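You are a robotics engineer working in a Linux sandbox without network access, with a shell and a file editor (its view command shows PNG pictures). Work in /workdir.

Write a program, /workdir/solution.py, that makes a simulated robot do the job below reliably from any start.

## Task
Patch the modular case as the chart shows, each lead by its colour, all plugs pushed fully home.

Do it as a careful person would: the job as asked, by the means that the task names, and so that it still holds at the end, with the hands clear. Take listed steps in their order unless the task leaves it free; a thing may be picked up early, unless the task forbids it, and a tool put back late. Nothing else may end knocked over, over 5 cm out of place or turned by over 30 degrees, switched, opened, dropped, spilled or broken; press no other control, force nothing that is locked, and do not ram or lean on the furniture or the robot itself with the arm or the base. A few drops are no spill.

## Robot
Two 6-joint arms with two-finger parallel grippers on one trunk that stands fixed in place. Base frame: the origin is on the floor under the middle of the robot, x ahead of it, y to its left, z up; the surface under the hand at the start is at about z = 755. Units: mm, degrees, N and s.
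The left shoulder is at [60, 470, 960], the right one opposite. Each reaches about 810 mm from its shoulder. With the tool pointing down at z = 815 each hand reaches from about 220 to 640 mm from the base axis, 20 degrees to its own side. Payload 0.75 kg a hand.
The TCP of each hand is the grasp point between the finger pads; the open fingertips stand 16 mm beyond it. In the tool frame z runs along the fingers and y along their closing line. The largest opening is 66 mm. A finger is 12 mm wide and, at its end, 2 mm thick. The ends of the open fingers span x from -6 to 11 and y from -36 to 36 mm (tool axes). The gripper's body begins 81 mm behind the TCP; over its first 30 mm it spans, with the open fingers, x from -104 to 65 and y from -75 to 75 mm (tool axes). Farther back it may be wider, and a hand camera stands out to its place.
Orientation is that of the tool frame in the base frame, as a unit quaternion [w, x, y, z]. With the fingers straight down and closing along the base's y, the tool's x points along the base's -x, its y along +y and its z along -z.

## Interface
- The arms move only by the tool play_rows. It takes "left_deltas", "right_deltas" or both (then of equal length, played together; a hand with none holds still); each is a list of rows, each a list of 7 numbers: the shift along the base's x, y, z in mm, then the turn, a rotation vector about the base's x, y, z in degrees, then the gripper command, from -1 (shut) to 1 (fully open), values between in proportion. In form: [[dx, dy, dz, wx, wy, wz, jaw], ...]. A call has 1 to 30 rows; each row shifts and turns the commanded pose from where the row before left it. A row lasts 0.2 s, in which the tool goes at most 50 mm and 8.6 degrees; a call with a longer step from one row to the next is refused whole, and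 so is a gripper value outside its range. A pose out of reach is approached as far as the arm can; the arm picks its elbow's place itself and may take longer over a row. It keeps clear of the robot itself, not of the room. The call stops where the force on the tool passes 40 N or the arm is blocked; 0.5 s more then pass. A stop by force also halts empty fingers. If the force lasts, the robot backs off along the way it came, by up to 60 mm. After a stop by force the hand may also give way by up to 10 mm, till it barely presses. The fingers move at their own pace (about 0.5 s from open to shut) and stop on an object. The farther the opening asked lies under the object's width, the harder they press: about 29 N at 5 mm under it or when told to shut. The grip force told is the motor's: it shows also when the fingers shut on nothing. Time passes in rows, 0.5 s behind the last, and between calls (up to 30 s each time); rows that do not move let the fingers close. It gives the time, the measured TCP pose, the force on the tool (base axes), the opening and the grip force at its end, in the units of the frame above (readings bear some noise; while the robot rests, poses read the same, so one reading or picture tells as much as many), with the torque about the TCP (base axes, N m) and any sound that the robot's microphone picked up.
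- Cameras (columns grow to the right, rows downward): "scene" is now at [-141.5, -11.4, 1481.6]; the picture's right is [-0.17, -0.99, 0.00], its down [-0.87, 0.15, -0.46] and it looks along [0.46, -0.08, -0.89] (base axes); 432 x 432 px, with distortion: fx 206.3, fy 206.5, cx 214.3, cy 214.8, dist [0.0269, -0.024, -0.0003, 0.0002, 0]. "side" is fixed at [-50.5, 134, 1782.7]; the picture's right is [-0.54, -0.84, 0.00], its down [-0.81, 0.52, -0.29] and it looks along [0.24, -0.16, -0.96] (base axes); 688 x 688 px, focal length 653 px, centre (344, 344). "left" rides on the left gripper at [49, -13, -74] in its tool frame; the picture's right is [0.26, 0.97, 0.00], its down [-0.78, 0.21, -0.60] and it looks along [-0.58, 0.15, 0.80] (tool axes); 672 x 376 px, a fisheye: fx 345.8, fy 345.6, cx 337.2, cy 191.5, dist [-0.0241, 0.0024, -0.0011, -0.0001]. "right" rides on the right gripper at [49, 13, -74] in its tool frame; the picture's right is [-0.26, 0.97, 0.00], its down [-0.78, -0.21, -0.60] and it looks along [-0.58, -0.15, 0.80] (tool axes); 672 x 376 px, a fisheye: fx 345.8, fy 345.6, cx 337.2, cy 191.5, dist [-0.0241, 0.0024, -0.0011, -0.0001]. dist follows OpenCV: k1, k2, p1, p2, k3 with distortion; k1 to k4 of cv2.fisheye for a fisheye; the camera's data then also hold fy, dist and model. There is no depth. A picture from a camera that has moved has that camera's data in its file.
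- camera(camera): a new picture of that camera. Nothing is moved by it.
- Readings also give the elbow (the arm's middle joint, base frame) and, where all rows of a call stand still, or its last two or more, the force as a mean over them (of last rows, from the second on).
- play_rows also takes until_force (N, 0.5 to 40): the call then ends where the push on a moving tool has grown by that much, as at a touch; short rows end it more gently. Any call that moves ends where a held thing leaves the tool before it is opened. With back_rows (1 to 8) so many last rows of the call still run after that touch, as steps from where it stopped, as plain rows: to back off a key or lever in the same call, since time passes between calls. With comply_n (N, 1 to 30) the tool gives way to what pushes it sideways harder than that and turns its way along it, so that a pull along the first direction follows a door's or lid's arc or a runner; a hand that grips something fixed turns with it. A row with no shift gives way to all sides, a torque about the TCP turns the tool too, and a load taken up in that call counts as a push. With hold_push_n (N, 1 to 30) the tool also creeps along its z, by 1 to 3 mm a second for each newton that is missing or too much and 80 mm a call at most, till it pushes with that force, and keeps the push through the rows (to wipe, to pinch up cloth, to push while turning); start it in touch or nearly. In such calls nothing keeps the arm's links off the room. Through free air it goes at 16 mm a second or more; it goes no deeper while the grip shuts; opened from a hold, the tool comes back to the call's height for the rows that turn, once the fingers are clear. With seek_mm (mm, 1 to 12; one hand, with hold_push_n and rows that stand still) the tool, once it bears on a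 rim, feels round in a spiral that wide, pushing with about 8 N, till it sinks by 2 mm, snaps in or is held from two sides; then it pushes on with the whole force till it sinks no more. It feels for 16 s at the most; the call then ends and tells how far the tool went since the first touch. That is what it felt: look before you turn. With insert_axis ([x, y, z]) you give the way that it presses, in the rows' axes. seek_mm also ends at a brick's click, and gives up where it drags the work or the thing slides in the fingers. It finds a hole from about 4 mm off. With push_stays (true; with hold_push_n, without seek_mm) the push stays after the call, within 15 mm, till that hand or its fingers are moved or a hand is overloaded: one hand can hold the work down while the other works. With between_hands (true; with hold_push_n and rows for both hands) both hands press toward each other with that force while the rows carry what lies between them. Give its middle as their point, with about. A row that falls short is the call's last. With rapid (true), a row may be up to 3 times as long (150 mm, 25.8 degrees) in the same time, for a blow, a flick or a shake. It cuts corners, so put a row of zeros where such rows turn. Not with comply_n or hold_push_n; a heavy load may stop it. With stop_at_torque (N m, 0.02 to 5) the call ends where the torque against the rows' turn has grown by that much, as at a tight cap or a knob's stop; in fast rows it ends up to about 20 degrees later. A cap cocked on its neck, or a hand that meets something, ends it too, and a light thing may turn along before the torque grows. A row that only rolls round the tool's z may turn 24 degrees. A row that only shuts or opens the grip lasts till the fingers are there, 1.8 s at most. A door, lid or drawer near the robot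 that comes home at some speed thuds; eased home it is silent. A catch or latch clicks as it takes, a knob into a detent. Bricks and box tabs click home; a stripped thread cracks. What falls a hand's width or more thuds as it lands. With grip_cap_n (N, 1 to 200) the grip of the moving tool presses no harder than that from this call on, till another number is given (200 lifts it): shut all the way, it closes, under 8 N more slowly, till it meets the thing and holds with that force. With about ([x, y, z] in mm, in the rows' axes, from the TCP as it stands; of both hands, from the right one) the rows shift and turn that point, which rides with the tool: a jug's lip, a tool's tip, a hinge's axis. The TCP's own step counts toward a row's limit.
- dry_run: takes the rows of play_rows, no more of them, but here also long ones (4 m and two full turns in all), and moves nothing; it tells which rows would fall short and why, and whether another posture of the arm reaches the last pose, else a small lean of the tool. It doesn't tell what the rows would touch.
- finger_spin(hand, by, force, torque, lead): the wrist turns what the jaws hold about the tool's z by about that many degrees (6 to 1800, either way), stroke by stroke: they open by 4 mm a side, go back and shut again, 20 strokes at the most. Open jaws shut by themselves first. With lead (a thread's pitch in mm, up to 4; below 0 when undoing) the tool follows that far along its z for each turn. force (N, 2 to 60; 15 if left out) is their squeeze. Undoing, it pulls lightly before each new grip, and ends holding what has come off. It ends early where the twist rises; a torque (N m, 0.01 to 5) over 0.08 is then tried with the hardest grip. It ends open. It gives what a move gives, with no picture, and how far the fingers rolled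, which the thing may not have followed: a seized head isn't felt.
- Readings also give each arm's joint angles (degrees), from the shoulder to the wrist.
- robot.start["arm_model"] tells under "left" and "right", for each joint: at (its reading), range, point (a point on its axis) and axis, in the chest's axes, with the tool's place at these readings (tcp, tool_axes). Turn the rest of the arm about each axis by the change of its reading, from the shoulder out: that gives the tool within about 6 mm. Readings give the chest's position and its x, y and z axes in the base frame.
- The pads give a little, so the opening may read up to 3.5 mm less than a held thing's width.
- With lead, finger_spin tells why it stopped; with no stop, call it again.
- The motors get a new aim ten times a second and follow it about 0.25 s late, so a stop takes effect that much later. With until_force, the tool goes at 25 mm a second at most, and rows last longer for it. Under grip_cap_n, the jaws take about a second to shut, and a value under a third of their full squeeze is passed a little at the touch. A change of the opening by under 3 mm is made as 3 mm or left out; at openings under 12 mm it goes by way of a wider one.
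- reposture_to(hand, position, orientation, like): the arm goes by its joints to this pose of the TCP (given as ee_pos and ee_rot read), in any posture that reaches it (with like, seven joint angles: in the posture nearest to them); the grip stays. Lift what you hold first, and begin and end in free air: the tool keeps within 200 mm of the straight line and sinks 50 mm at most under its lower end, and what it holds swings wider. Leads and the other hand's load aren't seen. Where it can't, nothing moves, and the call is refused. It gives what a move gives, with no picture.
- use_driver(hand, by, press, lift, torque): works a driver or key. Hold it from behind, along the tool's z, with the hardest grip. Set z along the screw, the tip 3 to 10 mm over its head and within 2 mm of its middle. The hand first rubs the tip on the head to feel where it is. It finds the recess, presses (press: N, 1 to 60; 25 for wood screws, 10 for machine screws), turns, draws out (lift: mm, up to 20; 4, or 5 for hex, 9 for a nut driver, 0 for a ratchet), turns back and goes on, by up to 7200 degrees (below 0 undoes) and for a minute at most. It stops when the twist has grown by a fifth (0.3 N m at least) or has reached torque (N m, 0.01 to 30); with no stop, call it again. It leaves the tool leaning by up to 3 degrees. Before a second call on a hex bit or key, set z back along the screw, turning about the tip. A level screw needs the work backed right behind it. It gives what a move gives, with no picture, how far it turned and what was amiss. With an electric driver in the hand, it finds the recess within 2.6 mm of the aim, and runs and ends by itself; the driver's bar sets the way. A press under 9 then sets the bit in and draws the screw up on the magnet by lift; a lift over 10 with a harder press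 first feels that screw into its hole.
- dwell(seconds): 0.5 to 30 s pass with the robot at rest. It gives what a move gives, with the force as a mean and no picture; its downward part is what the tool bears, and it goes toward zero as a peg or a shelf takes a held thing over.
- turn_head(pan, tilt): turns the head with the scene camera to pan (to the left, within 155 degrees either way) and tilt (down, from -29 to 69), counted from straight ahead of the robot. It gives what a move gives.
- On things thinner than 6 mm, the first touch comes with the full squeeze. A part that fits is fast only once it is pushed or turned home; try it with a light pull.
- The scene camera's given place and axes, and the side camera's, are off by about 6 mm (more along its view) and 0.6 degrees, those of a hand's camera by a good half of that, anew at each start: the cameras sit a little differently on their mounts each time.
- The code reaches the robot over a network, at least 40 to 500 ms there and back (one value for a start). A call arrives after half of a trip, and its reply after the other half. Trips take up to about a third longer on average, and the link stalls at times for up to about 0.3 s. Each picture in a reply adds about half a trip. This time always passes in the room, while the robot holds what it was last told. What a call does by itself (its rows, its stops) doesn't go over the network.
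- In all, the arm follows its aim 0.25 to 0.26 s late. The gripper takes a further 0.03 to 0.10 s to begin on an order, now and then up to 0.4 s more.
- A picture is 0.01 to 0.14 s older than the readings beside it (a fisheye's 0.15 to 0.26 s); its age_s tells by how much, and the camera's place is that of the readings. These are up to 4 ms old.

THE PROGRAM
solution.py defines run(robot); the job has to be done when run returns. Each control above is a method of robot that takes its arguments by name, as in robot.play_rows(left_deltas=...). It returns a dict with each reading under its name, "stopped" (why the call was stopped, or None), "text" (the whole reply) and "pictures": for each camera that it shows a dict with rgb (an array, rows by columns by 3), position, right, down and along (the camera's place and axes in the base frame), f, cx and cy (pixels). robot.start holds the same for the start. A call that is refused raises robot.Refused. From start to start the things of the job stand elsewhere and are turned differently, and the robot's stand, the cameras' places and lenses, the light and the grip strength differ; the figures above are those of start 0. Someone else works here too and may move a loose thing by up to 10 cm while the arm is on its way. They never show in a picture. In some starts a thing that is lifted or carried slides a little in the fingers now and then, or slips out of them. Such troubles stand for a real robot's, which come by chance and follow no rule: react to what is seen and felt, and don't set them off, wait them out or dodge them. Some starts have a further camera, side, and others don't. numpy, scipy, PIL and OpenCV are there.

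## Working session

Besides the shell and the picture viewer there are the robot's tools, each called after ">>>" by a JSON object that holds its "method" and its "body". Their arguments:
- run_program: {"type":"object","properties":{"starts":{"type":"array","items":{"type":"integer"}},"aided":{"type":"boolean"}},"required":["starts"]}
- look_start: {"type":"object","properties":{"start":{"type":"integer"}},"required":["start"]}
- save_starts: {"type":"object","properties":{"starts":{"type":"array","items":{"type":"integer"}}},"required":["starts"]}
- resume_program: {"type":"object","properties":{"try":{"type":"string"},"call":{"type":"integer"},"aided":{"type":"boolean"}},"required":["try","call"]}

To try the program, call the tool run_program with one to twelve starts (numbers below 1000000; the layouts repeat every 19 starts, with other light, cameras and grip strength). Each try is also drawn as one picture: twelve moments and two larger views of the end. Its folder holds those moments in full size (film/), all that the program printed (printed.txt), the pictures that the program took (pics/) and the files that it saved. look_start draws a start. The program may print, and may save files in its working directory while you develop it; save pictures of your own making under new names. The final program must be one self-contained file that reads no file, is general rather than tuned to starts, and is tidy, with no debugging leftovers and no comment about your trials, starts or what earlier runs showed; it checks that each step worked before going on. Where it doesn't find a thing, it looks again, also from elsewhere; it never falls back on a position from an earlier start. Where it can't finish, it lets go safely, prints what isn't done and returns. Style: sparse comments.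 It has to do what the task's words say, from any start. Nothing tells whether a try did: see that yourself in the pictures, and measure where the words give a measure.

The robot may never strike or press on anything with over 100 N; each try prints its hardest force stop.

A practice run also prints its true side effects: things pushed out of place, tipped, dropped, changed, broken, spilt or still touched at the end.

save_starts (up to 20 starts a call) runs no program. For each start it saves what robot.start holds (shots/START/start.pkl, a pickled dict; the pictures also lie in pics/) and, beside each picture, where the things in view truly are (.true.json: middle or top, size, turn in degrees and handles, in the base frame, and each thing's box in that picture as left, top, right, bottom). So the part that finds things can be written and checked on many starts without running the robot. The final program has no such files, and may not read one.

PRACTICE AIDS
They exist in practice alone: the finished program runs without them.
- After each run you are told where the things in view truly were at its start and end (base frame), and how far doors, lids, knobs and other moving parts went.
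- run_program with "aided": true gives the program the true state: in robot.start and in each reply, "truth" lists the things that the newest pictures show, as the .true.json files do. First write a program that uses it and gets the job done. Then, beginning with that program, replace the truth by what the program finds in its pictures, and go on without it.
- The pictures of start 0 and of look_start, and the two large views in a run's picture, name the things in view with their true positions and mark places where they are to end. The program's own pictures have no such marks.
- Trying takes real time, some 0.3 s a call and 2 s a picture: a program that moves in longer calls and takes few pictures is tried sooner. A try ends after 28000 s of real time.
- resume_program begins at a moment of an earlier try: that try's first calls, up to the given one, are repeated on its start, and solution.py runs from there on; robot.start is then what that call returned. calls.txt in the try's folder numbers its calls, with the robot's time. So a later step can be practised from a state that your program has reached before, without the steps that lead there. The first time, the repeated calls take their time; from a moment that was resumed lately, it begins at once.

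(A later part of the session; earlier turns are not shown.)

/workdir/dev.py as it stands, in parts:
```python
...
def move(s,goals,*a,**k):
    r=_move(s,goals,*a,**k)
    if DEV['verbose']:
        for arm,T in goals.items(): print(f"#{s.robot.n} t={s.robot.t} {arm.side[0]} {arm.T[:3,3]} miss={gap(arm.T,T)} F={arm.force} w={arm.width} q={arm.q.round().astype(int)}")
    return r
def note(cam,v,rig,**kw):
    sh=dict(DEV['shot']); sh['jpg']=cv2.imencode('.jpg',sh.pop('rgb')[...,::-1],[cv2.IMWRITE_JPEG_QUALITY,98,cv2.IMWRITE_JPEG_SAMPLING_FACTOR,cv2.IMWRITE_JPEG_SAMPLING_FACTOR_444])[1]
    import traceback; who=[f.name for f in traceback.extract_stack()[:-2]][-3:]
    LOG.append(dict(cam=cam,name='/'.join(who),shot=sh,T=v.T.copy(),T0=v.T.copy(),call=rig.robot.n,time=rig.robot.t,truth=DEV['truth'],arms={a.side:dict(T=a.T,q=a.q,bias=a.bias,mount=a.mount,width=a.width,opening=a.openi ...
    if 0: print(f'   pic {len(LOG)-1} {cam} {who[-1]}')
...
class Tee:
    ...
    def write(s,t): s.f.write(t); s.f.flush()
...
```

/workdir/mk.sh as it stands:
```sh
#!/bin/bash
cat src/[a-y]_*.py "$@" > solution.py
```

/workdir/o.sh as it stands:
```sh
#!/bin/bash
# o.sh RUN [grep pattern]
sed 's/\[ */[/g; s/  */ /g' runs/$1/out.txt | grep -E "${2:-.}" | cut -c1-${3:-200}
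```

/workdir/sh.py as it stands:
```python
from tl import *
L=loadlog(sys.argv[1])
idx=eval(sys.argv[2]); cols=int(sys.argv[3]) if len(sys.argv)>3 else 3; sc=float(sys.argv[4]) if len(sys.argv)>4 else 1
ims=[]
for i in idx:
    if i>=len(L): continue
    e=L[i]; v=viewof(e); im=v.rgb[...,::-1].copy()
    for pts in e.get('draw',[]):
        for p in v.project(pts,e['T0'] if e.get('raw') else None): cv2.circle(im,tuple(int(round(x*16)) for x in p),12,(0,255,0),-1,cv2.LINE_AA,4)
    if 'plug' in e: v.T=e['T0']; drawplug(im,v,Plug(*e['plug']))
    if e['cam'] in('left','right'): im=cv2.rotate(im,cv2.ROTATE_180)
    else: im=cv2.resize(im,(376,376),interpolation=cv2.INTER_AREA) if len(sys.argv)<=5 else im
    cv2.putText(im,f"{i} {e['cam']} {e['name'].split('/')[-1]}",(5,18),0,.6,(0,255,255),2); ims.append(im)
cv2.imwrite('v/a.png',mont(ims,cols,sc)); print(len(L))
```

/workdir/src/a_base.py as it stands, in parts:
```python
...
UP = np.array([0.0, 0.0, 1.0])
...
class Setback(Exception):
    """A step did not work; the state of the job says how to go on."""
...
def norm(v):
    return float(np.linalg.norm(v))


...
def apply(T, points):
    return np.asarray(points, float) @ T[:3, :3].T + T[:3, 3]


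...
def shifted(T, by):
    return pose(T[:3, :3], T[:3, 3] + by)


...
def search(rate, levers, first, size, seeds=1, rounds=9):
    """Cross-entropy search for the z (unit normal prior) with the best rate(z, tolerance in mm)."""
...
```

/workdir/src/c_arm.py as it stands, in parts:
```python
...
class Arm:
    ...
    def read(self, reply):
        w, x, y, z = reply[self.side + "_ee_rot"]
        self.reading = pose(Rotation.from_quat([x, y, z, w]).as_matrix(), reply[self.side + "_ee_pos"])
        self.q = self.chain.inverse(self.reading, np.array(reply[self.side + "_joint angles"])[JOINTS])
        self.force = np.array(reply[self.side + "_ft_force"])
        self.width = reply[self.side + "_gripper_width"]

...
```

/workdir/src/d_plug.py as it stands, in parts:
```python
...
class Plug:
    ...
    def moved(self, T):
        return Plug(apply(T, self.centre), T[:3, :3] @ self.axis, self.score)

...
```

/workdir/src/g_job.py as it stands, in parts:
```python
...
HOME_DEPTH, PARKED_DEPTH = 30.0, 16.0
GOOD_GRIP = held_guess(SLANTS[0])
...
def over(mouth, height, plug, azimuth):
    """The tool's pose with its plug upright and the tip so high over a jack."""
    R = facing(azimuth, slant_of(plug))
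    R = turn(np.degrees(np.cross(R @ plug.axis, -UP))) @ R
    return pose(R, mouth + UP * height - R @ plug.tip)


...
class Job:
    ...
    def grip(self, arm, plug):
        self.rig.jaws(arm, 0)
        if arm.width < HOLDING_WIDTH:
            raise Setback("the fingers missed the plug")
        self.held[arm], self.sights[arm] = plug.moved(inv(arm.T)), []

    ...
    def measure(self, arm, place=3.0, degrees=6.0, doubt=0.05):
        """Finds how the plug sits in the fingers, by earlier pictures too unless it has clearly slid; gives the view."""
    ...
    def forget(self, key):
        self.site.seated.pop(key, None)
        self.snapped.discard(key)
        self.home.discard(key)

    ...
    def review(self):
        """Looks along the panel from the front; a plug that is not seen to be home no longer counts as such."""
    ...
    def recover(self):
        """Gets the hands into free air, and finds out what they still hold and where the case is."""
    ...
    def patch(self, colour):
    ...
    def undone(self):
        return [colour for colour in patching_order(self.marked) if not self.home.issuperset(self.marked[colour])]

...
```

```bash
cd /workdir && grep -n -A22 "def unplug" src_025/g_job.py; grep -H " pull " runs/026*/out.txt | cut -c1-160 | head -20; grep -l "False$" runs/02[0-6]*/out.txt
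```

```text
587:    def unplug(self, arm, key):
588-        rig, azimuth = self.rig, self.visit(arm, key)
589-        expected = HOME_DEPTH if key in self.snapped else PARKED_DEPTH
590-        mouth, depth = self.inspect(arm, key, expected)
591-        T = over(mouth, -(depth or expected), GOOD_GRIP, azimuth)
592-        for back in (10, 3, 0):
593-            rig.move({arm: shifted(T, -T[:3, 2] * back)}, speed=8)
594-        if depth is None:
595-            self.forget(key)
596-        self.grip(arm, GOOD_GRIP.moved(T))
597-        self.forget(key)
598-        for lift in (8, 16, 26):
599-            rig.move({arm: shifted(T, UP * lift)}, speed=5, free=False)
600-        rig.move({arm: shifted(T, UP * (expected + 30))}, speed=10)
601-        self.measure(arm)
602-
603-    def review(self):
604-        """Looks along the panel from the front; a plug that is not seen to be home no longer counts as such."""
605-        seen = {}
606-        for arm, columns in zip(self.arms, ((0.5, 2), (6.5, 5, 3.5))):
607-            arm.opening = FULL_OPENING
608-            for column in columns:
609-                spot = self.site.at(-30, 140 - 40 * column, 0)
runs/026_start1016/out.txt:#414 t=531 p86 pull 6 [ 0.5 -0.9 -0.4] [  6.  -10.2 -22. ]
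runs/026_start1016/out.txt:#415 t=532 p86 pull 9 [ 0.6 -0.8 -0.3] [  7.2 -13.4 -22.4]
runs/026_start1016/out.txt:#416 t=533 p86 pull 12 [-0.2 -1.   0.7] [  3.2  -6.1 -25.3]
runs/026_start1016/out.txt:#417 t=534 p86 pull 15 [ 0.4 -0.8  2.2] [  1.9  -4.8 -27.4]
runs/026_start1016/out.txt:#418 t=535 p86 pull 18 [ 0.3 -0.8  2.7] [  3.5 -10.3 -31. ]
runs/026_start1016/out.txt:#419 t=536 p86 pull 21 [ 0.3 -1.2  2.8] [  1.8  -8.6 -33.3]
runs/026_start1016/out.txt:#420 t=537 p86 pull 24 [ 0.5 -1.2  3.1] [  2.4  -7.5 -36.8]
runs/026_start1016/out.txt:#421 t=538 p86 pull 27 [ 1.9 -1.1  3.8] [  1.4  -6.9 -39.1]
runs/026_start21/out.txt:#563 t=701 p117 pull 6 [ 0.7 -0.4  0. ] [  7.3 -11.7 -17.3]
runs/026_start21/out.txt:#564 t=702 p117 pull 9 [0.5 0.3 0. ] [  7.2  -8.  -25.1]
runs/026_start21/out.txt:#565 t=703 p117 pull 12 [-0.1 -0.3  0.4] [  4.1  -1.7 -25.7]
runs/026_start21/out.txt:#566 t=704 p117 pull 15 [ 0.9 -0.3  1.2] [  2.6  -5.9 -24.3]
runs/026_start21/out.txt:#567 t=705 p117 pull 18 [ 1.1 -0.4  1.6] [  0.8  -2.7 -27.8]
runs/026_start21/out.txt:#568 t=706 p117 pull 21 [ 3.3 -0.   2.9] [  1.3  -0.7 -32.3]
runs/026_start21/out.txt:#569 t=707 p117 pull 24 [3.8 0.  3.1] [  2.   -1.1 -33.6]
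runs/026_start21/out.txt:#570 t=708 p117 pull 27 [ 5.3 -0.1  3.9] [  3.5   1.5 -35.8]
runs/026_start21/out.txt:#571 t=709 p117 pull 30 [ 6.1 -0.2  4.6] [  2.2   1.1 -37.5]
runs/026_start22/out.txt:#172 t=225 p37 pull 6 [-0.4 -0.6  0.5] [ -0.7   3.8 -21.8]
runs/026_start22/out.txt:#173 t=226 p37 pull 9 [-0.3 -0.5  0.6] [  7.1 -11.6 -18.7]
runs/026_start22/out.txt:#174 t=227 p37 pull 12 [-0.2 -0.5  0.6] [  3.9  -9.9 -21.8]
runs/020_start7/out.txt
runs/022_start27/out.txt
runs/022_start48/out.txt
runs/022_start7/out.txt
runs/023_start20/out.txt
runs/023_start23/out.txt
runs/023_start26/out.txt
runs/023_start30/out.txt
runs/023_start36/out.txt
runs/023_start46/out.txt
runs/024_start29/out.txt
runs/024_start32/out.txt
runs/024_start45/out.txt
runs/026_start29/out.txt
```

```bash
cd /workdir && python3 - <<'E'
p='src/g_job.py'; s=open(p).read()
a=s.index("        self.grip(arm, GOOD_GRIP.moved(T))\n"); b=s.index("    def review(self):")
s=s[:a]+'''        self.grip(arm, GOOD_GRIP.moved(T))
        plug = self.held.pop(arm)
        if (depth or expected) > HOME_DEPTH - 6:
            self.work_loose(arm, key, mouth, azimuth)
            T = over(mouth, apply(arm.T, GOOD_GRIP.tip)[2] - mouth[2], GOOD_GRIP, azimuth)
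        for lift in (8, 16, 26):
            rig.move({arm: shifted(T, UP * lift)}, speed=5, free=False)
        self.forget(key)
        self.held[arm] = plug
        rig.move({arm: over(mouth, 30, GOOD_GRIP, azimuth)}, speed=10)
        self.measure(arm)

    def work_loose(self, arm, key, mouth, azimuth):
        """Draws a plug out of its jack's spring, twisting it to and fro so that it doesn't bind."""
        self.snapped.discard(key)
        self.home.discard(key)
        for stroke in range(16):
            height = apply(arm.T, GOOD_GRIP.tip)[2] - mouth[2]
            if height > -12:
                return
            T = over(mouth, height + 1, GOOD_GRIP, azimuth + 10 * (-1) ** stroke)
            self.rig.move({arm: T}, free=False, push=-6 - 1.2 * stroke)
            self.note("pull", stroke, apply(arm.T, GOOD_GRIP.tip) - mouth, arm.force)
        raise Setback("the plug does not come out of its jack")

'''+s[b:]
open(p,'w').write(s)
E
cat > e22.py <<'E'
RESUME=['/workdir/runs/026_start29/ck_159.pkl','/workdir/runs/026_start22/ck_153.pkl']
def main(j):
    DEV['colour']=j.colour; DEV['limit']=800
    j.recover(); j.patch(j.colour)
    print('UNDONE',j.undone())
E
./mk.sh dev.py e22.py; ./sum.sh 026
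```

```text
== 026_start1003
#246 FAULT met blue right|blue lead: the held thing left the tool|UNDONE ['red', 'white', 'green', 'orange']
== 026_start1012
UNDONE ['green', 'purple', 'blue', 'orange']
== 026_start1016
#393 FAULT over2 green right|green lead: the held thing left the tool|>>#422 STOP left force|green (stop)|>>#423 STOP left force|green (stop)|3 noway|green lead: the hanging plug was not seen at rest where the hand can t|3 noway|green lead: the hanging plug was not seen at rest where the hand can t|3 noway|green lead: the hanging plug was not seen at rest where the hand can t|3 noway|green lead: the hanging plug was not seen at rest where the hand can t|3 noway|green lead: the hanging plug was not seen at rest where the hand can t|UNDONE ['green', 'purple', 'blue', 'orange']
== 026_start21
#116 FAULT over1 red left|red lead: the held thing left the tool|red lead: the hanging plug was lost from sight|>>#269 STOP right force|#306 FAULT lifted white right|white lead: the held thing left the tool|#541 FAULT waiting green right|green lead: the held thing left the tool|>>#572 STOP left arm|green (stop)|>>#573 STOP left force|green (stop)|>>#574 ['heard: pop']|UNDONE ['purple', 'blue', 'orange']
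== 026_start22
#151 FAULT over2 green right|green lead: the held thing left the tool|>>#180 STOP left arm|green (stop)|>>#181 STOP left force|green (stop)|>>#182 STOP left force|green (stop)|>>#183 STOP left force|green (stop)|>>#184 ['stopped in row 6 (left hand): the held thing left the tool; |green (stop)|>>#272 ['heard: thud, thud, thud', 'stopped in row 12 (right hand): t|green (stop)|green lead: the lead was not found where a hand can take it|#409 FAULT over1 orange left|orange lead: the held thing left the tool|#550 FAULT hung red left|red lead: the held thing left the tool|UNDONE ['white', 'green', 'purple', 'blue']
== 026_start24
#88 FAULT hung white right|white lead: the held thing left the tool|white lead: a plug sat badly in the fingers|#433 FAULT over2 blue left|blue lead: the held thing left the tool|>>#462 STOP right arm|blue (stop)|>>#464 STOP right force|blue (stop)|>>#466 STOP right force|blue (stop)|>>#468 STOP right force|blue (stop)|>>#470 STOP right force|blue (stop)|>>#472 STOP right force|blue (stop)|>>#474 STOP right force|blue (stop)|>>#478 STOP right force|orange lead: a plug sat badly in the fingers|#585 FAULT met orange left|orange lead: the held thing left the tool|UNDONE ['red', 'green', 'purple', 'blue']
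== 026_start28
#114 FAULT met white right|white lead: the held thing left the tool|#252 FAULT pivoted purple right|purple lead: the held thing left the tool|>>#288 ['stopped in row 12 (right hand): the held thing left the tool|purple (stop)|purple lead: the plug is not seen in the fingers|purple lead: a plug sat badly in the fingers|purple lead: the panel is not seen where it was|purple lead: a plug sat badly in the fingers|purple lead: the pin did not go into its jack|purple lead: a plug sat badly in the fingers|>>#564 STOP right force|green (stop)|>>#565 ['stopped in row 5 (left hand): the held thing left the tool; |green (stop)|3 noway|green lead: the hanging plug was not seen at rest where the hand can t|3 noway|green lead: the hanging plug was not seen at rest where the hand can t|3 noway|green lead: the hanging plug was not seen at rest where the hand can t|3 noway|green lead: the hanging plug was not seen at rest where the hand can t|3 noway|green lead: the hanging plug was not seen at rest where the hand can t|3 noway|green lead: the hanging plug was not seen at rest where the hand can t|UNDONE ['red', 'green', 'purple', 'blue', 'orange']
== 026_start29
#157 FAULT waiting red right|red lead: the held thing left the tool|>>#185 STOP left arm|red (stop)|>>#186 STOP left arm|red (stop)|>>#223 STOP right force|red (stop)|>>#224 ['stopped in row 4 (left hand): the held thing left the tool; |red (stop)|>>#256 STOP left force|red (stop)|>>#257 ['stopped in row 5 (right hand): the held thing left the tool;|red (stop)|>>#289 STOP right force|red (stop)|>>#290 STOP right force|>>#291 STOP right force|#361 FAULT over1 blue left|blue lead: the held thing left the tool|#507 FAULT pivoted orange left|orange lead: the held thing left the tool|UNDONE ['red', 'white', 'green', 'purple']
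```

>>> {"method": "resume_program", "body": {"try": "026_start22", "call": 153, "aided": true}}

```text
start 22: the program ran to its end; ended at 634 s after 343 calls; force stops 0; side effects: none; picture: runs/028_start22/film.png
truly, at the start (base frame, mm): red modular lead middle [330.0, 329.0, 758.0]; red modular plug middle [314.0, 222.0, 762.0], turned 54.0 degrees; red modular plug middle [350.0, 223.0, 762.0], turned 173.0 degrees; white modular lead middle [318.0, -441.0, 758.0]; white modular plug middle [317.0, -334.0, 762.0], turned 147.0 degrees; white modular plug middle [352.0, -339.0, 762.0], turned 18.0 degrees; green modular lead middle [422.0, 334.0, 758.0]; green modular plug middle [395.0, 229.0, 762.0], turned 8.0 degrees; green modular plug middle [431.0, 226.0, 762.0], turned 161.0 degrees; blue modular lead middle [401.0, -437.0, 758.0]; blue modular plug middle [390.0, -330.0, 762.0], turned 159.0 degrees; blue modular plug middle [426.0, -333.0, 762.0], turned 19.0 degrees; orange modular lead middle [484.0, 315.0, 758.0]; orange modular plug middle [466.0, 209.0, 762.0], turned 12.0 degrees; orange modular plug middle [502.0, 208.0, 762.0], turned 173.0 degrees; purple modular lead middle [484.0, -417.0, 758.0]
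truly, at the end (base frame, mm): red modular lead middle [330.0, 329.0, 758.0]; red modular plug middle [314.0, 222.0, 762.0], turned 74.0 degrees; red modular plug middle [350.0, 223.0, 762.0], turned 173.0 degrees; white modular lead middle [318.0, -441.0, 758.0]; white modular plug middle [317.0, -334.0, 762.0], turned 147.0 degrees; white modular plug middle [352.0, -339.0, 762.0], turned 18.0 degrees; green modular lead middle [328.0, -17.0, 866.0]; green modular plug middle [379.0, -110.0, 812.0], turned -61.0 degrees; green modular plug middle [338.0, 90.0, 812.0], turned 106.0 degrees; blue modular lead middle [401.0, -437.0, 758.0]; blue modular plug middle [390.0, -330.0, 762.0], turned 159.0 degrees; blue modular plug middle [426.0, -333.0, 762.0], turned 19.0 degrees; orange modular lead middle [484.0, 315.0, 758.0]; orange modular plug middle [466.0, 209.0, 762.0], turned 13.0 degrees; orange modular plug middle [502.0, 208.0, 762.0], turned 173.0 degrees; purple modular lead middle [484.0, -417.0, 758.0]
ok sim 634.1 wall 763
```

```bash
cd /workdir && ./o.sh 028_start22 "state|pull|lead:|>>|insert|hanging|way|done|UNDONE" 190
```

```text
#161 t=212 p0 state green [] [(0, 0)]
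#172 t=225 p1 pull 0 [0.8 -0.5 -30.5] [-4.9 11.1 -10.8]
#173 t=226 p1 pull 1 [0.5 -1. -29.8] [7.4 -14.1 -16.7]
#174 t=228 p1 pull 2 [-0. -0.7 -27.9] [-5.3 13.4 -9.8]
#175 t=229 p1 pull 3 [0.6 -1.5 -27.1] [5.4 -11.3 -15.3]
#176 t=230 p1 pull 4 [1.5 -0.8 -22.9] [-6.6 14.1 -12.5]
#177 t=231 p1 pull 5 [1.7 -1.7 -21.9] [5.9 -12.5 -18.4]
 >>#178 ['heard: pop']
#178 t=232 p1 pull 6 [4.5 -1.5 -10.6] [-9.3 18.8 -4.9]
#184 t=238 p2 state green ['l'] []
#189 t=249 p3 hanging [0.64 c=[126.1 26.8 910.5] ax=[0.17, 0.18, -0.97]] | T z=901 err=[1.8 -21.4 -0.2] tilt 14.3/19 [-17. 27.2 -5.3]
#191 t=251 p4 hanging [0.66 c=[114.3 36.9 910.4] ax=[0.13, 0.21, -0.97]] | T z=902 err=[11.7 27.1 -1.3] tilt 14.5/9 [-28.8 37.4 -5.4]
#193 t=254 p5 hanging [0.65 c=[124.7 38.8 910.1] ax=[0.16, 0.22, -0.96]] | T z=901 err=[15.3 15. -0.6] tilt 15.8/13 [-18.4 39.3 -5.7]
#195 t=257 p6 hanging [0.61 c=[127.5 31.6 908.7] ax=[0.17, 0.15, -0.97]] | T z=901 err=[4.1 -0.9 -2.1] tilt 13.0/16 [-15.6 32.1 -7.1]
#197 t=260 p7 hanging [0.67 c=[112.4 17.5 910.9] ax=[0.12, 0.14, -0.98]] | T z=901 err=[-2.4 0.9 0.1] tilt 10.7/12 [-30.7 17.9 -4.9]
#199 t=262 p8 hanging [0.64 c=[117. 20.4 911. ] ax=[0.14, 0.16, -0.98]] | T z=901 err=[3.3 3.1 0.2] tilt 12.2/12 [-26.1 20.9 -4.8]
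#201 t=265 p9 hanging [0.63 c=[115.4 20.9 910.2] ax=[0.13, 0.15, -0.98]] | T z=901 err=[0.7 2.4 -0.6] tilt 11.6/12 [-27.7 21.3 -5.6]
#203 t=268 p10 hanging [0.63 c=[115.6 23. 909.3] ax=[0.13, 0.14, -0.98]] | T z=901 err=[0.9 4.4 -1.5] tilt 10.8/12 [-27.5 23.5 -6.5]
#203 t=268 p10 way (array([-1.6, -8.9, -0. ]), -1)
green lead: the fingers missed the plug
#214 t=282 p13 state green ['l'] []
#238 t=325 p17 hanging [0.68 c=[109.6 -1.6 896.3] ax=[0.11, 0.1, -0.99]] | T z=883 err=[-19.3 -27.5 3.4] tilt 8.6/15 [-35.8 5.6 -4. ]
#240 t=328 p18 hanging [0.67 c=[113.4 9.5 894.2] ax=[0.12, 0.13, -0.98]] | T z=886 err=[8.6 12.7 -1.6] tilt 10.1/7 [-32. 16.6 -6.1]
#242 t=330 p19 hanging [0.67 c=[122.5 20.3 893.6] ax=[0.16, 0.18, -0.97]] | T z=885 err=[13.1 17.1 -1.1] tilt 13.6/9 [-22.9 27.5 -6.7]
#244 t=333 p20 hanging [0.63 c=[129.4 31.7 892.4] ax=[0.18, 0.2, -0.96]] | T z=883 err=[6.2 10.7 -0.2] tilt 15.8/14 [-16. 38.8 -7.9]
#246 t=336 p21 hanging [0.65 c=[117. 11.2 894.6] ax=[0.13, 0.15, -0.98]] | T z=884 err=[2.3 0.7 0.8] tilt 11.6/11 [-28.4 18.4 -5.7]
#248 t=338 p22 hanging [0.68 c=[118.1 14.4 894. ] ax=[0.14, 0.15, -0.98]] | T z=884 err=[-2.5 -3.1 0.2] tilt 11.9/13 [-27.3 21.6 -6.4]
#248 t=338 p22 way (array([-1.6, -8.9, -0. ]), -1)
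green lead: the fingers missed the plug
#259 t=352 p25 state green ['l'] []
#273 t=370 p28 hanging [0.64 c=[119.1 26.9 905.2] ax=[0.16, 0.13, -0.98]] | T z=898 err=[0.7 6.2 -2.6] tilt 11.6/13 [-25. 31.2 -9.7]
#275 t=372 p29 hanging [0.64 c=[119.8 32.5 902.4] ax=[0.15, 0.11, -0.98]] | T z=898 err=[1.3 11.6 -5.5] tilt 10.7/13 [-24.3 36.9 -12.5]
#275 t=372 p29 way (array([-1.6, -8.9, -0. ]), -1)
green lead: the fingers missed the plug
#286 t=386 p32 state green ['l'] []
#299 t=402 p35 hanging [0.67 c=[118.4 29.5 904.4] ax=[0.15, 0.1, -0.98]] | T z=898 err=[0.9 8.5 -3.5] tilt 10.5/12 [-27. 34. -6.6]
#301 t=404 p36 hanging [0.66 c=[118.2 25.8 905.8] ax=[0.15, 0.12, -0.98]] | T z=898 err=[0.7 5. -2. ] tilt 11.2/12 [-27.2 30.3 -5.1]
#301 t=404 p36 way (array([-1.6, -8.9, -0. ]), -1)
green lead: the fingers missed the plug
#312 t=418 p39 state green ['l'] []
#326 t=435 p42 hanging [0.65 c=[118.8 24.3 902.5] ax=[0.15, 0.15, -0.98]] | T z=892 err=[0.4 0.8 0.7] tilt 12.2/13 [-25.3 27.2 -7.3]
#328 t=437 p43 hanging [0.65 c=[118.9 24.6 902.4] ax=[0.15, 0.14, -0.98]] | T z=892 err=[0.4 1. 0.6] tilt 12.2/13 [-25.3 27.5 -7.4]
#328 t=437 p43 way (array([6.7, -16.4, -15.8]), -1)
green lead: the fingers missed the plug
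#350 t=461 p48 state green ['l'] []
#364 t=479 p51 hanging [0.62 c=[151.6 5.1 905.7] ax=[0.26, 0.17, -0.95]] | T z=891 err=[27.1 -17.2 5.2] tilt 18.0/14 [6.3 9.6 -3.8]
#366 t=481 p52 hanging [0.66 c=[102.6 29.9 900.5] ax=[0.09, 0.18, -0.98]] | T z=892 err=[9.6 0.7 -1.3] tilt 11.5/12 [-42.7 34.5 -8.9]
#368 t=484 p53 hanging [0.64 c=[144.6 12.7 902.7] ax=[0.23, 0.15, -0.96]] | T z=891 err=[13.9 -3.8 2. ] tilt 15.7/15 dir 3.3 [-0.7 17.2 -6.8]
#370 t=487 p54 hanging [0.66 c=[108.1 25.6 901.3] ax=[0.12, 0.18, -0.98]] | T z=891 err=[-20.7 7.5 0.5] tilt 12.6/15 [-37.1 30.1 -8.2]
#372 t=489 p55 hanging [0.68 c=[126.7 20.3 901.1] ax=[0.18, 0.16, -0.97]] | T z=892 err=[-9.5 5.9 -0.6] tilt 14.0/15 dir 2.1 [-18.5 24.8 -8.3]
#374 t=492 p56 hanging [0.64 c=[128.4 19.8 900.3] ax=[0.18, 0.14, -0.97]] | T z=891 err=[6.2 1.2 -0.5] tilt 13.3/14 [-16.9 24.3 -9.2]
#376 t=494 p57 hanging [0.64 c=[119.9 21.9 900.5] ax=[0.16, 0.16, -0.97]] | T z=891 err=[0.4 1.5 -0.3] tilt 12.9/14 [-25.4 26.4 -9. ]
#378 t=496 p58 hanging [0.62 c=[121.1 35.2 893.9] ax=[0.15, 0.12, -0.98]] | T z=891 err=[1.7 14.4 -6.9] tilt 11.1/14 [-24.2 39.7 -15.5]
#380 t=499 p59 hanging [0.63 c=[119.9 22.2 900.3] ax=[0.15, 0.15, -0.98]] | T z=891 err=[0.5 1.7 -0.5] tilt 12.4/14 [-25.3 26.7 -9.1]
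#382 t=501 p60 hanging [0.62 c=[121.1 35.2 893.9] ax=[0.16, 0.11, -0.98]] | T z=891 err=[1.6 14.3 -6.9] tilt 11.1/14 [-24.2 39.7 -15.5]
#383 t=504 p60 way None
#386 t=510 p61 hanging [0.60 c=[108. -2.8 898.2] ax=[-0.01, 0.2, -0.98]] | T z=889 err=[-0.1 3.2 -0.6] tilt 11.8/14 [-34.7 2.7 -9.6]
#388 t=513 p62 hanging [0.59 c=[107.8 -4. 898.8] ax=[-0.01, 0.21, -0.98]] | T z=889 err=[-0.3 2.1 0. ] tilt 12.1/14 [-35. 1.6 -9. ]
#388 t=513 p62 way (array([13.6, 9.3, 0.9]), 1)
#405 t=533 p67 state green ['l', 'r'] []
#406 t=533 p67 insert right (1, 5) 70 17.93019815270509 True
 >>#441 ['heard: snap']
#448 t=582 p73 state green ['l'] [(1, 5)]
#449 t=582 p73 insert left (0, 0) -30 18.877163098342294 True
 >>#487 ['heard: snap']
#494 t=633 p79 done green [('green', [-30, 34, 59], 74)] [[0, 0, 812], [1, 1, 812]]
UNDONE ['red', 'white', 'purple', 'blue', 'orange']
```

View /workdir/runs/028_start22/film.png

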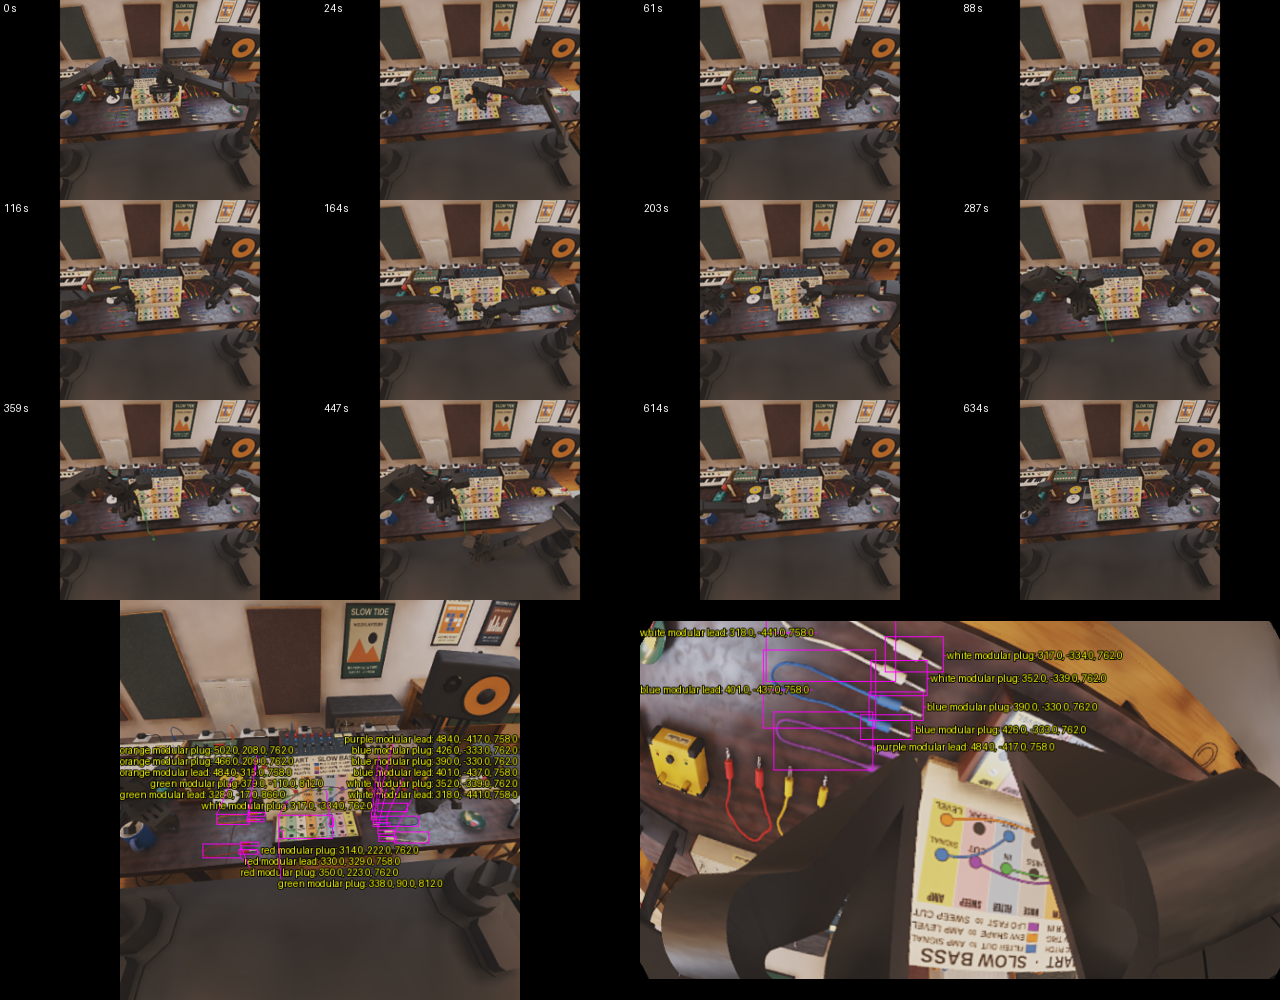

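```bash
cd /workdir && ./o.sh 028_start22 "near|there|held|lead:" 230 | head -50; python3 sh.py 028_start22 "[10,11,12,13,44,45,46,47,48]" 3 0.62
```

```text
#184 t=238 p2 held l 0.65 n1 slant 30.0 c=[1.8 0.3 14.2] tip=[24.3 1. 53.2] (own 0.65 alone 0.65 30.0 0.0) w=12.8 | T z=872 err=[0.5 -0.4 -1. ] tilt 4.7/4 dir 1.1
#206 t=273 p11 near [0.64 c=[114.1 16.6 912. ] ax=[0.14, 0.18, -0.97]] | T z=901 err=[-0.5 -1.6 1.2] tilt 13.2/12
#209 t=276 p12 near [0.66 c=[114.2 15.5 912.3] ax=[0.14, 0.19, -0.97]] | T z=901 err=[-0.4 -2.6 1.6] tilt 13.6/12
#213 t=280 p13 there [0.26 c=[101.2 20.8 921.7] ax=[0.18, 0.1, -0.98]] | T z=900 err=[-12.1 -34.2 12. ] tilt 11.8/12 [-4. -1.2 6.7] [-7.3 11.7 -9.2]
green lead: the fingers missed the plug
#222 t=292 p15 held l 0.63 n1 slant 32.9 c=[2.5 0.1 13.5] tip=[26.9 0.2 51.2] (own 0.63 alone 0.63 32.9 0.0) w=12.6 | T z=1148 err=[-0.5 -0.5 0. ] tilt 2.6/2 dir 0.7
#232 t=310 p16 held l 0.68 n1 slant 24.4 c=[2. 0.1 13.5] tip=[20.6 0.1 54.4] (own 0.68 alone 0.68 24.4 0.0) w=12.6 | T z=829 err=[-0.1 -0.9 -0.1] tilt 24.7/25 dir 1.3
#251 t=343 p23 near [0.64 c=[118.7 14.8 894.3] ax=[0.14, 0.17, -0.98]] | T z=884 err=[0.1 -0.6 0.6] tilt 12.6/12
#254 t=346 p24 near [0.66 c=[117.9 13.3 894.7] ax=[0.16, 0.16, -0.98]] | T z=883 err=[-2.5 -5.1 2. ] tilt 12.8/13
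#258 t=350 p25 there [0.21 c=[112.2 24. 894.2] ax=[0.16, 0.12, -0.98]] | T z=884 err=[-6.1 -26.8 0.4] tilt 11.8/13 [-5.8 -5.7 19.7] [-8.9 7. 3.6]
green lead: the fingers missed the plug
#268 t=364 p27 held l 0.66 n2 slant 24.5 c=[1.9 0.1 13.5] tip=[20.5 -0. 54.5] (own 0.64 alone 0.65 25.0 0.3) w=12.6 | T z=1132 err=[0.2 -0.6 0.3] tilt 1.6/2 dir 0.9
#278 t=376 p30 near [0.47 c=[120.3 20.7 907.7] ax=[0.14, 0.15, -0.98]] | T z=898 err=[1.7 0.2 -0.1] tilt 11.8/13
#281 t=379 p31 near [0.65 c=[118. 17.6 909. ] ax=[0.16, 0.18, -0.97]] | T z=898 err=[-0.4 -2.7 1.3] tilt 13.6/13
#285 t=384 p32 there [0.21 c=[107.9 20.4 913.1] ax=[0.21, 0.15, -0.97]] | T z=899 err=[-11. -33.1 4.4] tilt 14.7/12 [0.3 -3.2 10.7] [-2.7 9.7 -5.3]
green lead: the fingers missed the plug
#294 t=395 p34 held l 0.65 n3 slant 24.5 c=[1.9 0.1 13.6] tip=[20.5 -0.1 54.5] (own 0.64 alone 0.64 24.9 0.2) w=12.6 | T z=1147 err=[-0.4 -0.9 -0.2] tilt 0.2/0 dir 0.2
#304 t=408 p37 near [0.56 c=[117.6 19.3 908.9] ax=[0.16, 0.16, -0.97]] | T z=898 err=[0.2 -1.1 1.2] tilt 12.9/12
#307 t=412 p38 near [0.63 c=[119.2 18.3 905. ] ax=[0.17, 0.15, -0.97]] | T z=893 err=[-0.1 -3.2 2.3] tilt 13.1/12
#311 t=416 p39 there [0.22 c=[117.4 23.5 906.3] ax=[0.22, 0.09, -0.97]] | T z=894 err=[-4.4 -27.6 2.6] tilt 13.7/12 [-2. -9. 17.1] [-5.2 4. 1.2]
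green lead: the fingers missed the plug
#321 t=428 p41 held l 0.65 n4 slant 24.8 c=[1.7 0.1 13.8] tip=[20.6 -0.1 54.6] (own 0.64 alone 0.65 25.1 0.1) w=12.6 | T z=1143 err=[-0.2 -0.4 -0.2] tilt 0.1/0 dir 1.6
#331 t=443 p44 near [0.64 c=[119.1 23.7 903.2] ax=[0.15, 0.16, -0.98]] | T z=892 err=[0.7 0.3 1.5] tilt 12.6/13
#334 t=446 p45 near [0.63 c=[119. 23.6 903.3] ax=[0.15, 0.16, -0.98]] | T z=892 err=[0.5 0.1 1.5] tilt 12.5/13
#339 t=451 p46 there [0.66 c=[122.9 20.2 902.5] ax=[0.16, 0.15, -0.98]] | T z=892 err=[-0.5 -0.3 0.8] tilt 12.7/12 [8.5 -17.3 16.6] [4.1 -5.1 0.5]
#344 t=455 p47 there [0.67 c=[125.4 17.2 902.1] ax=[0.14, 0.18, -0.97]] | T z=891 err=[-1.2 -1. 1.3] tilt 13.2/12 [7.8 -15.5 17.2] [3.4 -3.4 1.2]
#349 t=459 p48 there [0.63 c=[131.1 15.2 902.5] ax=[0.13, 0.18, -0.97]] | T z=891 err=[2.4 -1. 1.8] tilt 12.9/12 [2.3 -17. 17.1] [-2. -5.1 0.9]
green lead: the fingers missed the plug
#359 t=473 p50 held l 0.65 n4 slant 25.0 c=[1.7 0.1 13.9] tip=[20.7 -0.2 54.7] (own 0.66 alone 0.66 24.9 0.1) w=12.6 | T z=1142 err=[-0.2 -0.8 -0.5] tilt 0.1/0 dir 0.1
#391 t=517 p63 near [0.38 c=[107.6 -1.8 898.7] ax=[-0.03, 0.21, -0.98]] | T z=889 err=[-0.8 4.2 -0.1] tilt 12.0/14
#394 t=520 p64 near [0.62 c=[107.5 -6.8 900.4] ax=[-0.01, 0.24, -0.97]] | T z=889 err=[-0.6 -0.3 1.7] tilt 14.0/14
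#400 t=526 p65 there [0.65 c=[107.5 -7.5 900.3] ax=[-0.01, 0.24, -0.97]] | T z=889 err=[-0.6 -1.1 1.6] tilt 14.0/14 [5.3 12.8 15.9] [1.2 0.6 0.1]
#404 t=533 p66 held r 0.66 n1 slant 25.7 c=[0.6 0.2 13.4] tip=[20.2 0.5 53.9] (own 0.66 alone 0.66 25.7 0.0) w=12.6 | T z=940 err=[1. -1.1 1. ] tilt 0.7/1 dir 1.9
#405 t=533 p67 held l 0.65 n4 slant 25.0 c=[1.6 0.1 13.9] tip=[20.7 -0.1 54.7] (own 0.64 alone 0.64 25.3 0.2) w=12.6 | T z=938 err=[-0.2 -1. 0.6] tilt 1.4/1 dir 1.4
#409 t=539 p68 held r 0.66 n2 slant 25.9 c=[0.4 0.1 13.7] tip=[20.1 0.5 54.2] (own 0.67 alone 0.67 26.4 0.5) w=12.6 | T z=907 err=[1. -0.6 -0.4] tilt 1.3/1 dir 0.8
#412 t=542 p69 held r 0.66 n3 slant 26.1 c=[0.3 0. 13.9] tip=[20.1 0.5 54.3] (own 0.65 alone 0.65 26.4 0.1) w=12.6 | T z=874 err=[0.2 0.3 -0.6] tilt 0.3/1 dir 0.3
#415 t=545 p70 held r 0.65 n4 slant 26.1 c=[0.2 0. 14. ] tip=[20. 0.5 54.4] (own 0.62 alone 0.62 28.2 1.0) w=12.6 | T z=851 err=[0.1 0. -0.3] tilt 0.3/1 dir 0.3
#424 t=553 p71 held r 0.61 n4 slant 26.4 c=[-0. -0. 14.3] tip=[20. 0.5 54.7] (own 0.51 alone 0.59 21.8 2.7) w=12.6 | T z=831 err=[0.6 0.2 -1.1] tilt 0.5/2 dir 2.1
#453 t=587 p74 held l 0.64 n4 slant 25.2 c=[1.5 0.2 14. ] tip=[20.7 0. 54.7] (own 0.63 alone 0.63 25.3 0.4) w=12.6 | T z=912 err=[0.6 -0.9 0.5] tilt 1.0/1 dir 1.5
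#456 t=590 p75 held l 0.65 n4 slant 25.3 c=[1.4 0.2 14.2] tip=[20.7 0. 54.9] (own 0.66 alone 0.66 25.5 0.3) w=12.6 | T z=876 err=[1. -0.8 -0.2] tilt 0.4/0 dir 0.4
#459 t=593 p76 held l 0.63 n4 slant 25.5 c=[1.3 0.3 14.5] tip=[20.7 -0. 55.1] (own 0.60 alone 0.61 25.8 0.2) w=12.6 | T z=851 err=[1.1 -1. 0.3] tilt 0.3/1 dir 0.3
#470 t=603 p77 held l 0.61 n4 slant 25.8 c=[1.2 0.3 14.7] tip=[20.7 -0. 55.3] (own 0.54 alone 0.55 26.4 0.7) w=12.6 | T z=830 err=[1.5 -1.1 -0.3] tilt 0.1/2 dir 0.1
81
```

View /workdir/v/a.png

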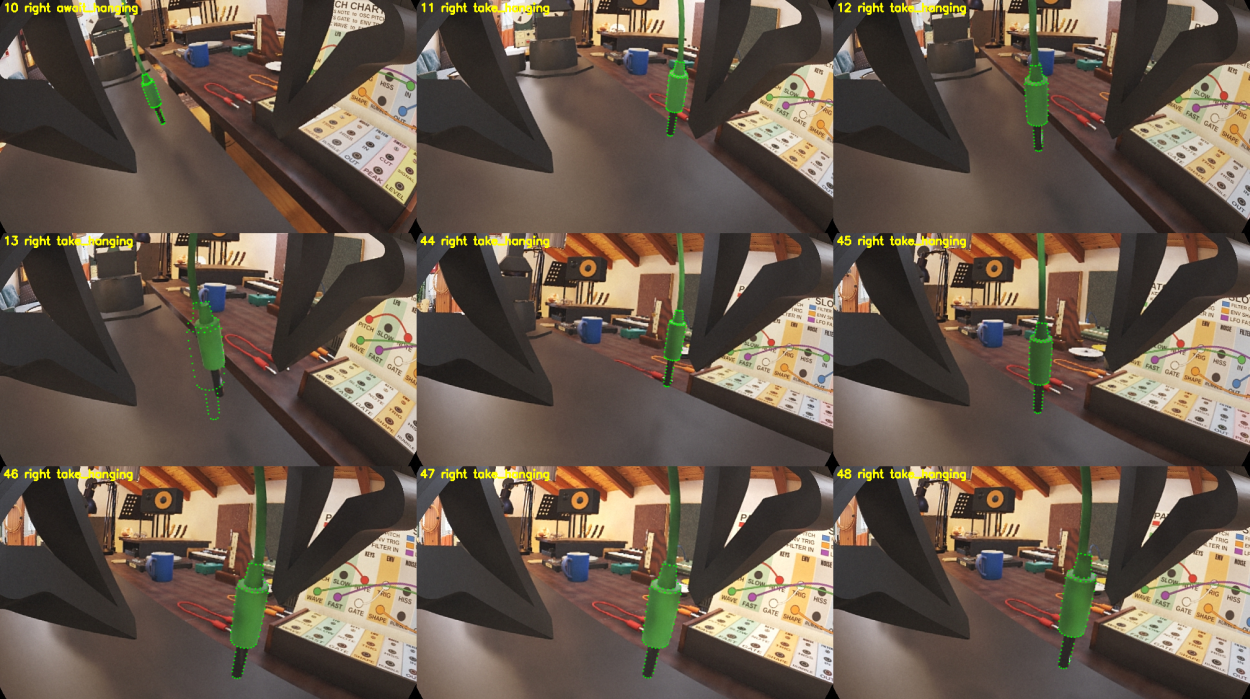

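```bash
cd /workdir && cat > t44.py <<'E'
import glob,re,numpy as np
rows=[]
for f in sorted(glob.glob('runs/02[0-8]_*/out.txt')):
    L=open(f).read().split('\n'); last=None; fault=False; near=None
    for i,l in enumerate(L):
        if 'FAULT' in l: fault=True
        if ' done ' in l: fault=False
        m=re.search(r' (hanging|near|there) \[([\d.]+) c=\[(.*?)\] ax=\[(.*?)\]',l)
        if not m: continue
        ax=np.array(eval(m[4]))
        if m[1]=='hanging': last=ax; first=True
        elif m[1]=='near': near=ax
        elif first:
            first=False
            nxt=next((k for k in L[i+1:] if ' held ' in k or 'lead:' in k),'')
            side=re.search(r' held (\w)',nxt)
            tail=re.findall(r'\[([^\[\]]*)\]',l)[-1]
            rows.append((f[5:-8],fault or '028' in f,side[1] if side else '?',last,near,float(m[2]),np.array(tail.split(),float)))
np.set_printoptions(precision=2,suppress=True)
for fault in (False,True):
    print('fault',fault)
    R=[r for r in rows if r[1]==fault]
    for s in 'lr':
        A=np.array([r[3] for r in R if r[2]==s]); M=np.array([r[6] for r in R if r[2]==s])
        if len(A): print(s,len(A),'ax mean',A.mean(0),'min',A.min(0),'max',A.max(0),'miss',np.abs(M).mean(0),np.abs(M).max(0))
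    for r in R:
        if r[2]=='?' or r[5]<.45 or np.linalg.norm(r[6]*[1,.3,1])>3.5 or fault: print(*r)
E
python3 t44.py
```

```text
fault False
l 77 ax mean [-0.01 -0.06 -1.  ] min [-0.09 -0.52 -1.  ] max [ 0.05  0.01 -0.86] miss [1.57 1.93 2.91] [ 6.9 12.5 25.9]
r 77 ax mean [-0.    0.08 -1.  ] min [-0.06 -0.01 -1.  ] max [ 0.06  0.13 -0.99] miss [1.37 2.07 2.7 ] [ 5.9 12.9 14.8]
020_start0 False r [-0.04  0.08 -1.  ] [-0.04  0.03 -1.  ] 0.66 [ 4.3 11.4 13.6]
020_start0 False l [ 0.   -0.09 -1.  ] [-0.   -0.07 -1.  ] 0.67 [  3.9 -11.9  15.2]
020_start0 False l [-0.02 -0.02 -1.  ] [-0.02 -0.04 -1.  ] 0.68 [  4.9 -12.   14.1]
020_start0 False r [-0.02  0.09 -1.  ] [-0.02  0.05 -1.  ] 0.65 [ 5.2 11.5 12.2]
020_start0 False l [-0.01 -0.04 -1.  ] [-0.01 -0.04 -1.  ] 0.7 [ 4.2 11.1 15.6]
020_start0 False r [-0.01  0.05 -1.  ] [-0.01  0.04 -1.  ] 0.68 [ 4.3 11.7 11.9]
020_start12 False r [-0.06 -0.01 -1.  ] [-0.03  0.04 -1.  ] 0.58 [ 4.8 11.9 13.5]
020_start12 False l [-0.01 -0.05 -1.  ] [-0.02 -0.06 -1.  ] 0.64 [  3.9 -11.8  14.1]
020_start12 False l [-0.   -0.05 -1.  ] [-0.01 -0.05 -1.  ] 0.57 [ 5.3 10.9 14.6]
020_start12 False r [-0.01  0.05 -1.  ] [-0.03  0.05 -1.  ] 0.58 [ 4.1 11.5 14.8]
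020_start12 False l [-0.05 -0.07 -1.  ] [-0.03 -0.03 -1.  ] 0.61 [  4.6 -11.2  14.5]
020_start12 False r [ 0.02  0.06 -1.  ] [-0.01  0.04 -1.  ] 0.58 [ 4.7 11.6 13.2]
020_start3 False r [-0.02  0.09 -1.  ] [-0.01  0.07 -1.  ] 0.66 [  3.6 -11.1  13.9]
020_start3 False l [-0.   -0.05 -1.  ] [ 0.01 -0.08 -1.  ] 0.64 [ 6.7 -9.8 17.5]
020_start3 False l [-0.04 -0.05 -1.  ] [-0.03 -0.04 -1.  ] 0.63 [  3.  -11.5  16.1]
020_start3 False r [-0.01  0.07 -1.  ] [-0.03  0.04 -1.  ] 0.65 [ 4.4 10.8 13.9]
020_start3 False l [-0.01 -0.04 -1.  ] [-0.01 -0.04 -1.  ] 0.67 [ 5.4 11.8 16.1]
020_start7 False r [-0.02  0.1  -0.99] [-0.03  0.06 -1.  ] 0.65 [ 3.6 12.9 14.7]
020_start7 False ? [-0.43 -0.01 -0.9 ] [-0.48 -0.15 -0.87] 0.19 [  1.9 -11.7  19. ]
020_start7 False l [-0.02 -0.05 -1.  ] [-0.02 -0.06 -1.  ] 0.62 [  6.9 -12.5  25.9]
020_start8 False r [-0.01  0.11 -0.99] [-0.03  0.07 -1.  ] 0.62 [ 5.9 12.1 14.2]
022_start0 False r [-0.01  0.05 -1.  ] [-0.01  0.04 -1.  ] 0.66 [ 2.5  0.5 -2.9]
022_start48 False ? [ 0.02  0.06 -1.  ] [ 0.02  0.08 -1.  ] 0.63 [-1.4 -0.4  0.9]
022_start7 False ? [-0.    0.11 -0.99] [-0.01  0.06 -1.  ] 0.65 [ 4.  -0.6  0.7]
023_start26 False l [-0.03 -0.02 -1.  ] [-0.03 -0.   -1.  ] 0.66 [ 2.8 -0.6 -2.6]
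023_start46 False r [-0.01  0.06 -1.  ] [-0.01  0.06 -1.  ] 0.68 [ 3.5 -0.1  0.7]
024_start22 False ? [ 0.    0.04 -1.  ] [ 0.01  0.08 -1.  ] 0.67 [-1.   0.3  1.1]
024_start29 False l [ 0.01 -0.05 -1.  ] [ 0.01 -0.07 -1.  ] 0.53 [2.1 0.7 3. ]
026_start1016 False r [-0.    0.07 -1.  ] [-0.    0.04 -1.  ] 0.67 [ 2.3  0.9 -2.9]
026_start1016 False l [ 0.02 -0.07 -1.  ] [ 0.02 -0.06 -1.  ] 0.41 [-0.2  0.2 -2. ]
026_start28 False ? [ 0.04  0.09 -0.99] [ 0.08  0.13 -0.99] 0.63 [1.7 2.4 2.4]
026_start29 False l [-0.01 -0.09 -1.  ] [-0.03 -0.02 -1.  ] 0.69 [ 4.2 -0.2 -2.9]
fault True
l 7 ax mean [ 0.05 -0.28 -0.87] min [-0.57 -0.6  -1.  ] max [ 0.47 -0.02 -0.71] miss [1.56 0.71 1.59] [3.5 1.5 4.2]
r 12 ax mean [ 0.02  0.16 -0.88] min [-0.52 -0.29 -1.  ] max [ 0.7   0.62 -0.67] miss [0.85 0.43 0.73] [1.9 1.5 2.9]
024_start21 True r [ 0.24  0.11 -0.96] [ 0.25  0.05 -0.97] 0.58 [-1.1  0.4 -0.8]
024_start22 True r [-0.15  0.06 -0.99] [-0.14  0.07 -0.99] 0.67 [-0.9 -0.2  0.4]
024_start28 True r [ 0.    0.06 -1.  ] [-0.    0.05 -1.  ] 0.68 [1.9 0.5 0.5]
026_start1003 True r [ 0.7   0.23 -0.67] [ 0.68  0.23 -0.69] 0.59 [-0.3 -0.5  0.2]
026_start21 True l [ 0.47 -0.53 -0.71] [ 0.47 -0.5  -0.72] 0.5 [ 3.5  0.5 -1.1]
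026_start21 True l [ 0.01 -0.06 -1.  ] [ 0.01 -0.08 -1.  ] 0.36 [ 0.5 -0.2 -0.4]
026_start21 True r [ 0.25  0.15 -0.96] [ 0.27  0.1  -0.96] 0.57 [ 0.1 -0.3 -0.3]
026_start22 True l [ 0.3  -0.6  -0.74] [ 0.29 -0.62 -0.73] 0.55 [ 1.5  0.4 -1.5]
026_start22 True r [ 0.17  0.62 -0.77] [ 0.16  0.61 -0.78] 0.55 [ 0.4  0.5 -2.9]
026_start24 True r [ 0.34  0.52 -0.79] [ 0.34  0.56 -0.75] 0.44 [ 1.2 -0.4  0.1]
026_start24 True l [-0.57 -0.09 -0.81] [-0.58 -0.09 -0.81] 0.52 [-0.4 -0.3  0.1]
026_start24 True l [ 0.04 -0.52 -0.85] [ 0.05 -0.52 -0.85] 0.64 [ 0.6 -1.1 -2.1]
026_start28 True r [-0.52  0.48 -0.7 ] [-0.53  0.5  -0.69] 0.54 [ 0.8 -0.1  0.2]
026_start28 True l [ 0.14 -0.11 -0.98] [ 0.14 -0.1  -0.98] 0.63 [ 2.   1.  -1.7]
026_start28 True r [-0.49 -0.29 -0.83] [-0.49 -0.26 -0.83] 0.61 [ 0.7  1.5 -1.7]
026_start28 True r [-0.45 -0.23 -0.86] [-0.46 -0.19 -0.87] 0.62 [-0.7 -0.1  0.4]
026_start29 True ? [ 0.22  0.08 -0.97] [ 0.22  0.09 -0.97] 0.63 [ 0.   0.6 -1.9]
026_start29 True ? [-0.29  0.35 -0.89] [-0.25  0.31 -0.92] 0.69 [ 2.6 -0.8 -2.5]
026_start29 True ? [ 0.26 -0.05 -0.97] [ 0.27  0.   -0.96] 0.59 [  4.1 -11.    0.3]
026_start29 True l [-0.04 -0.02 -1.  ] [-0.05 -0.02 -1.  ] 0.68 [ 2.4 -1.5 -4.2]
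026_start29 True r [ 0.16  0.05 -0.99] [ 0.15 -0.01 -0.99] 0.58 [ 0.9  0.1 -1.2]
028_start22 True ? [ 0.13  0.14 -0.98] [ 0.14  0.19 -0.97] 0.26 [-7.3 11.7 -9.2]
028_start22 True ? [ 0.14  0.15 -0.98] [ 0.16  0.16 -0.98] 0.21 [-8.9  7.   3.6]
028_start22 True ? [ 0.15  0.11 -0.98] [ 0.16  0.18 -0.97] 0.21 [-2.7  9.7 -5.3]
028_start22 True ? [ 0.15  0.12 -0.98] [ 0.17  0.15 -0.97] 0.22 [-5.2  4.   1.2]
028_start22 True ? [ 0.15  0.14 -0.98] [ 0.15  0.16 -0.98] 0.66 [ 4.1 -5.1  0.5]
028_start22 True r [-0.01  0.21 -0.98] [-0.01  0.24 -0.97] 0.65 [1.2 0.6 0.1]
```

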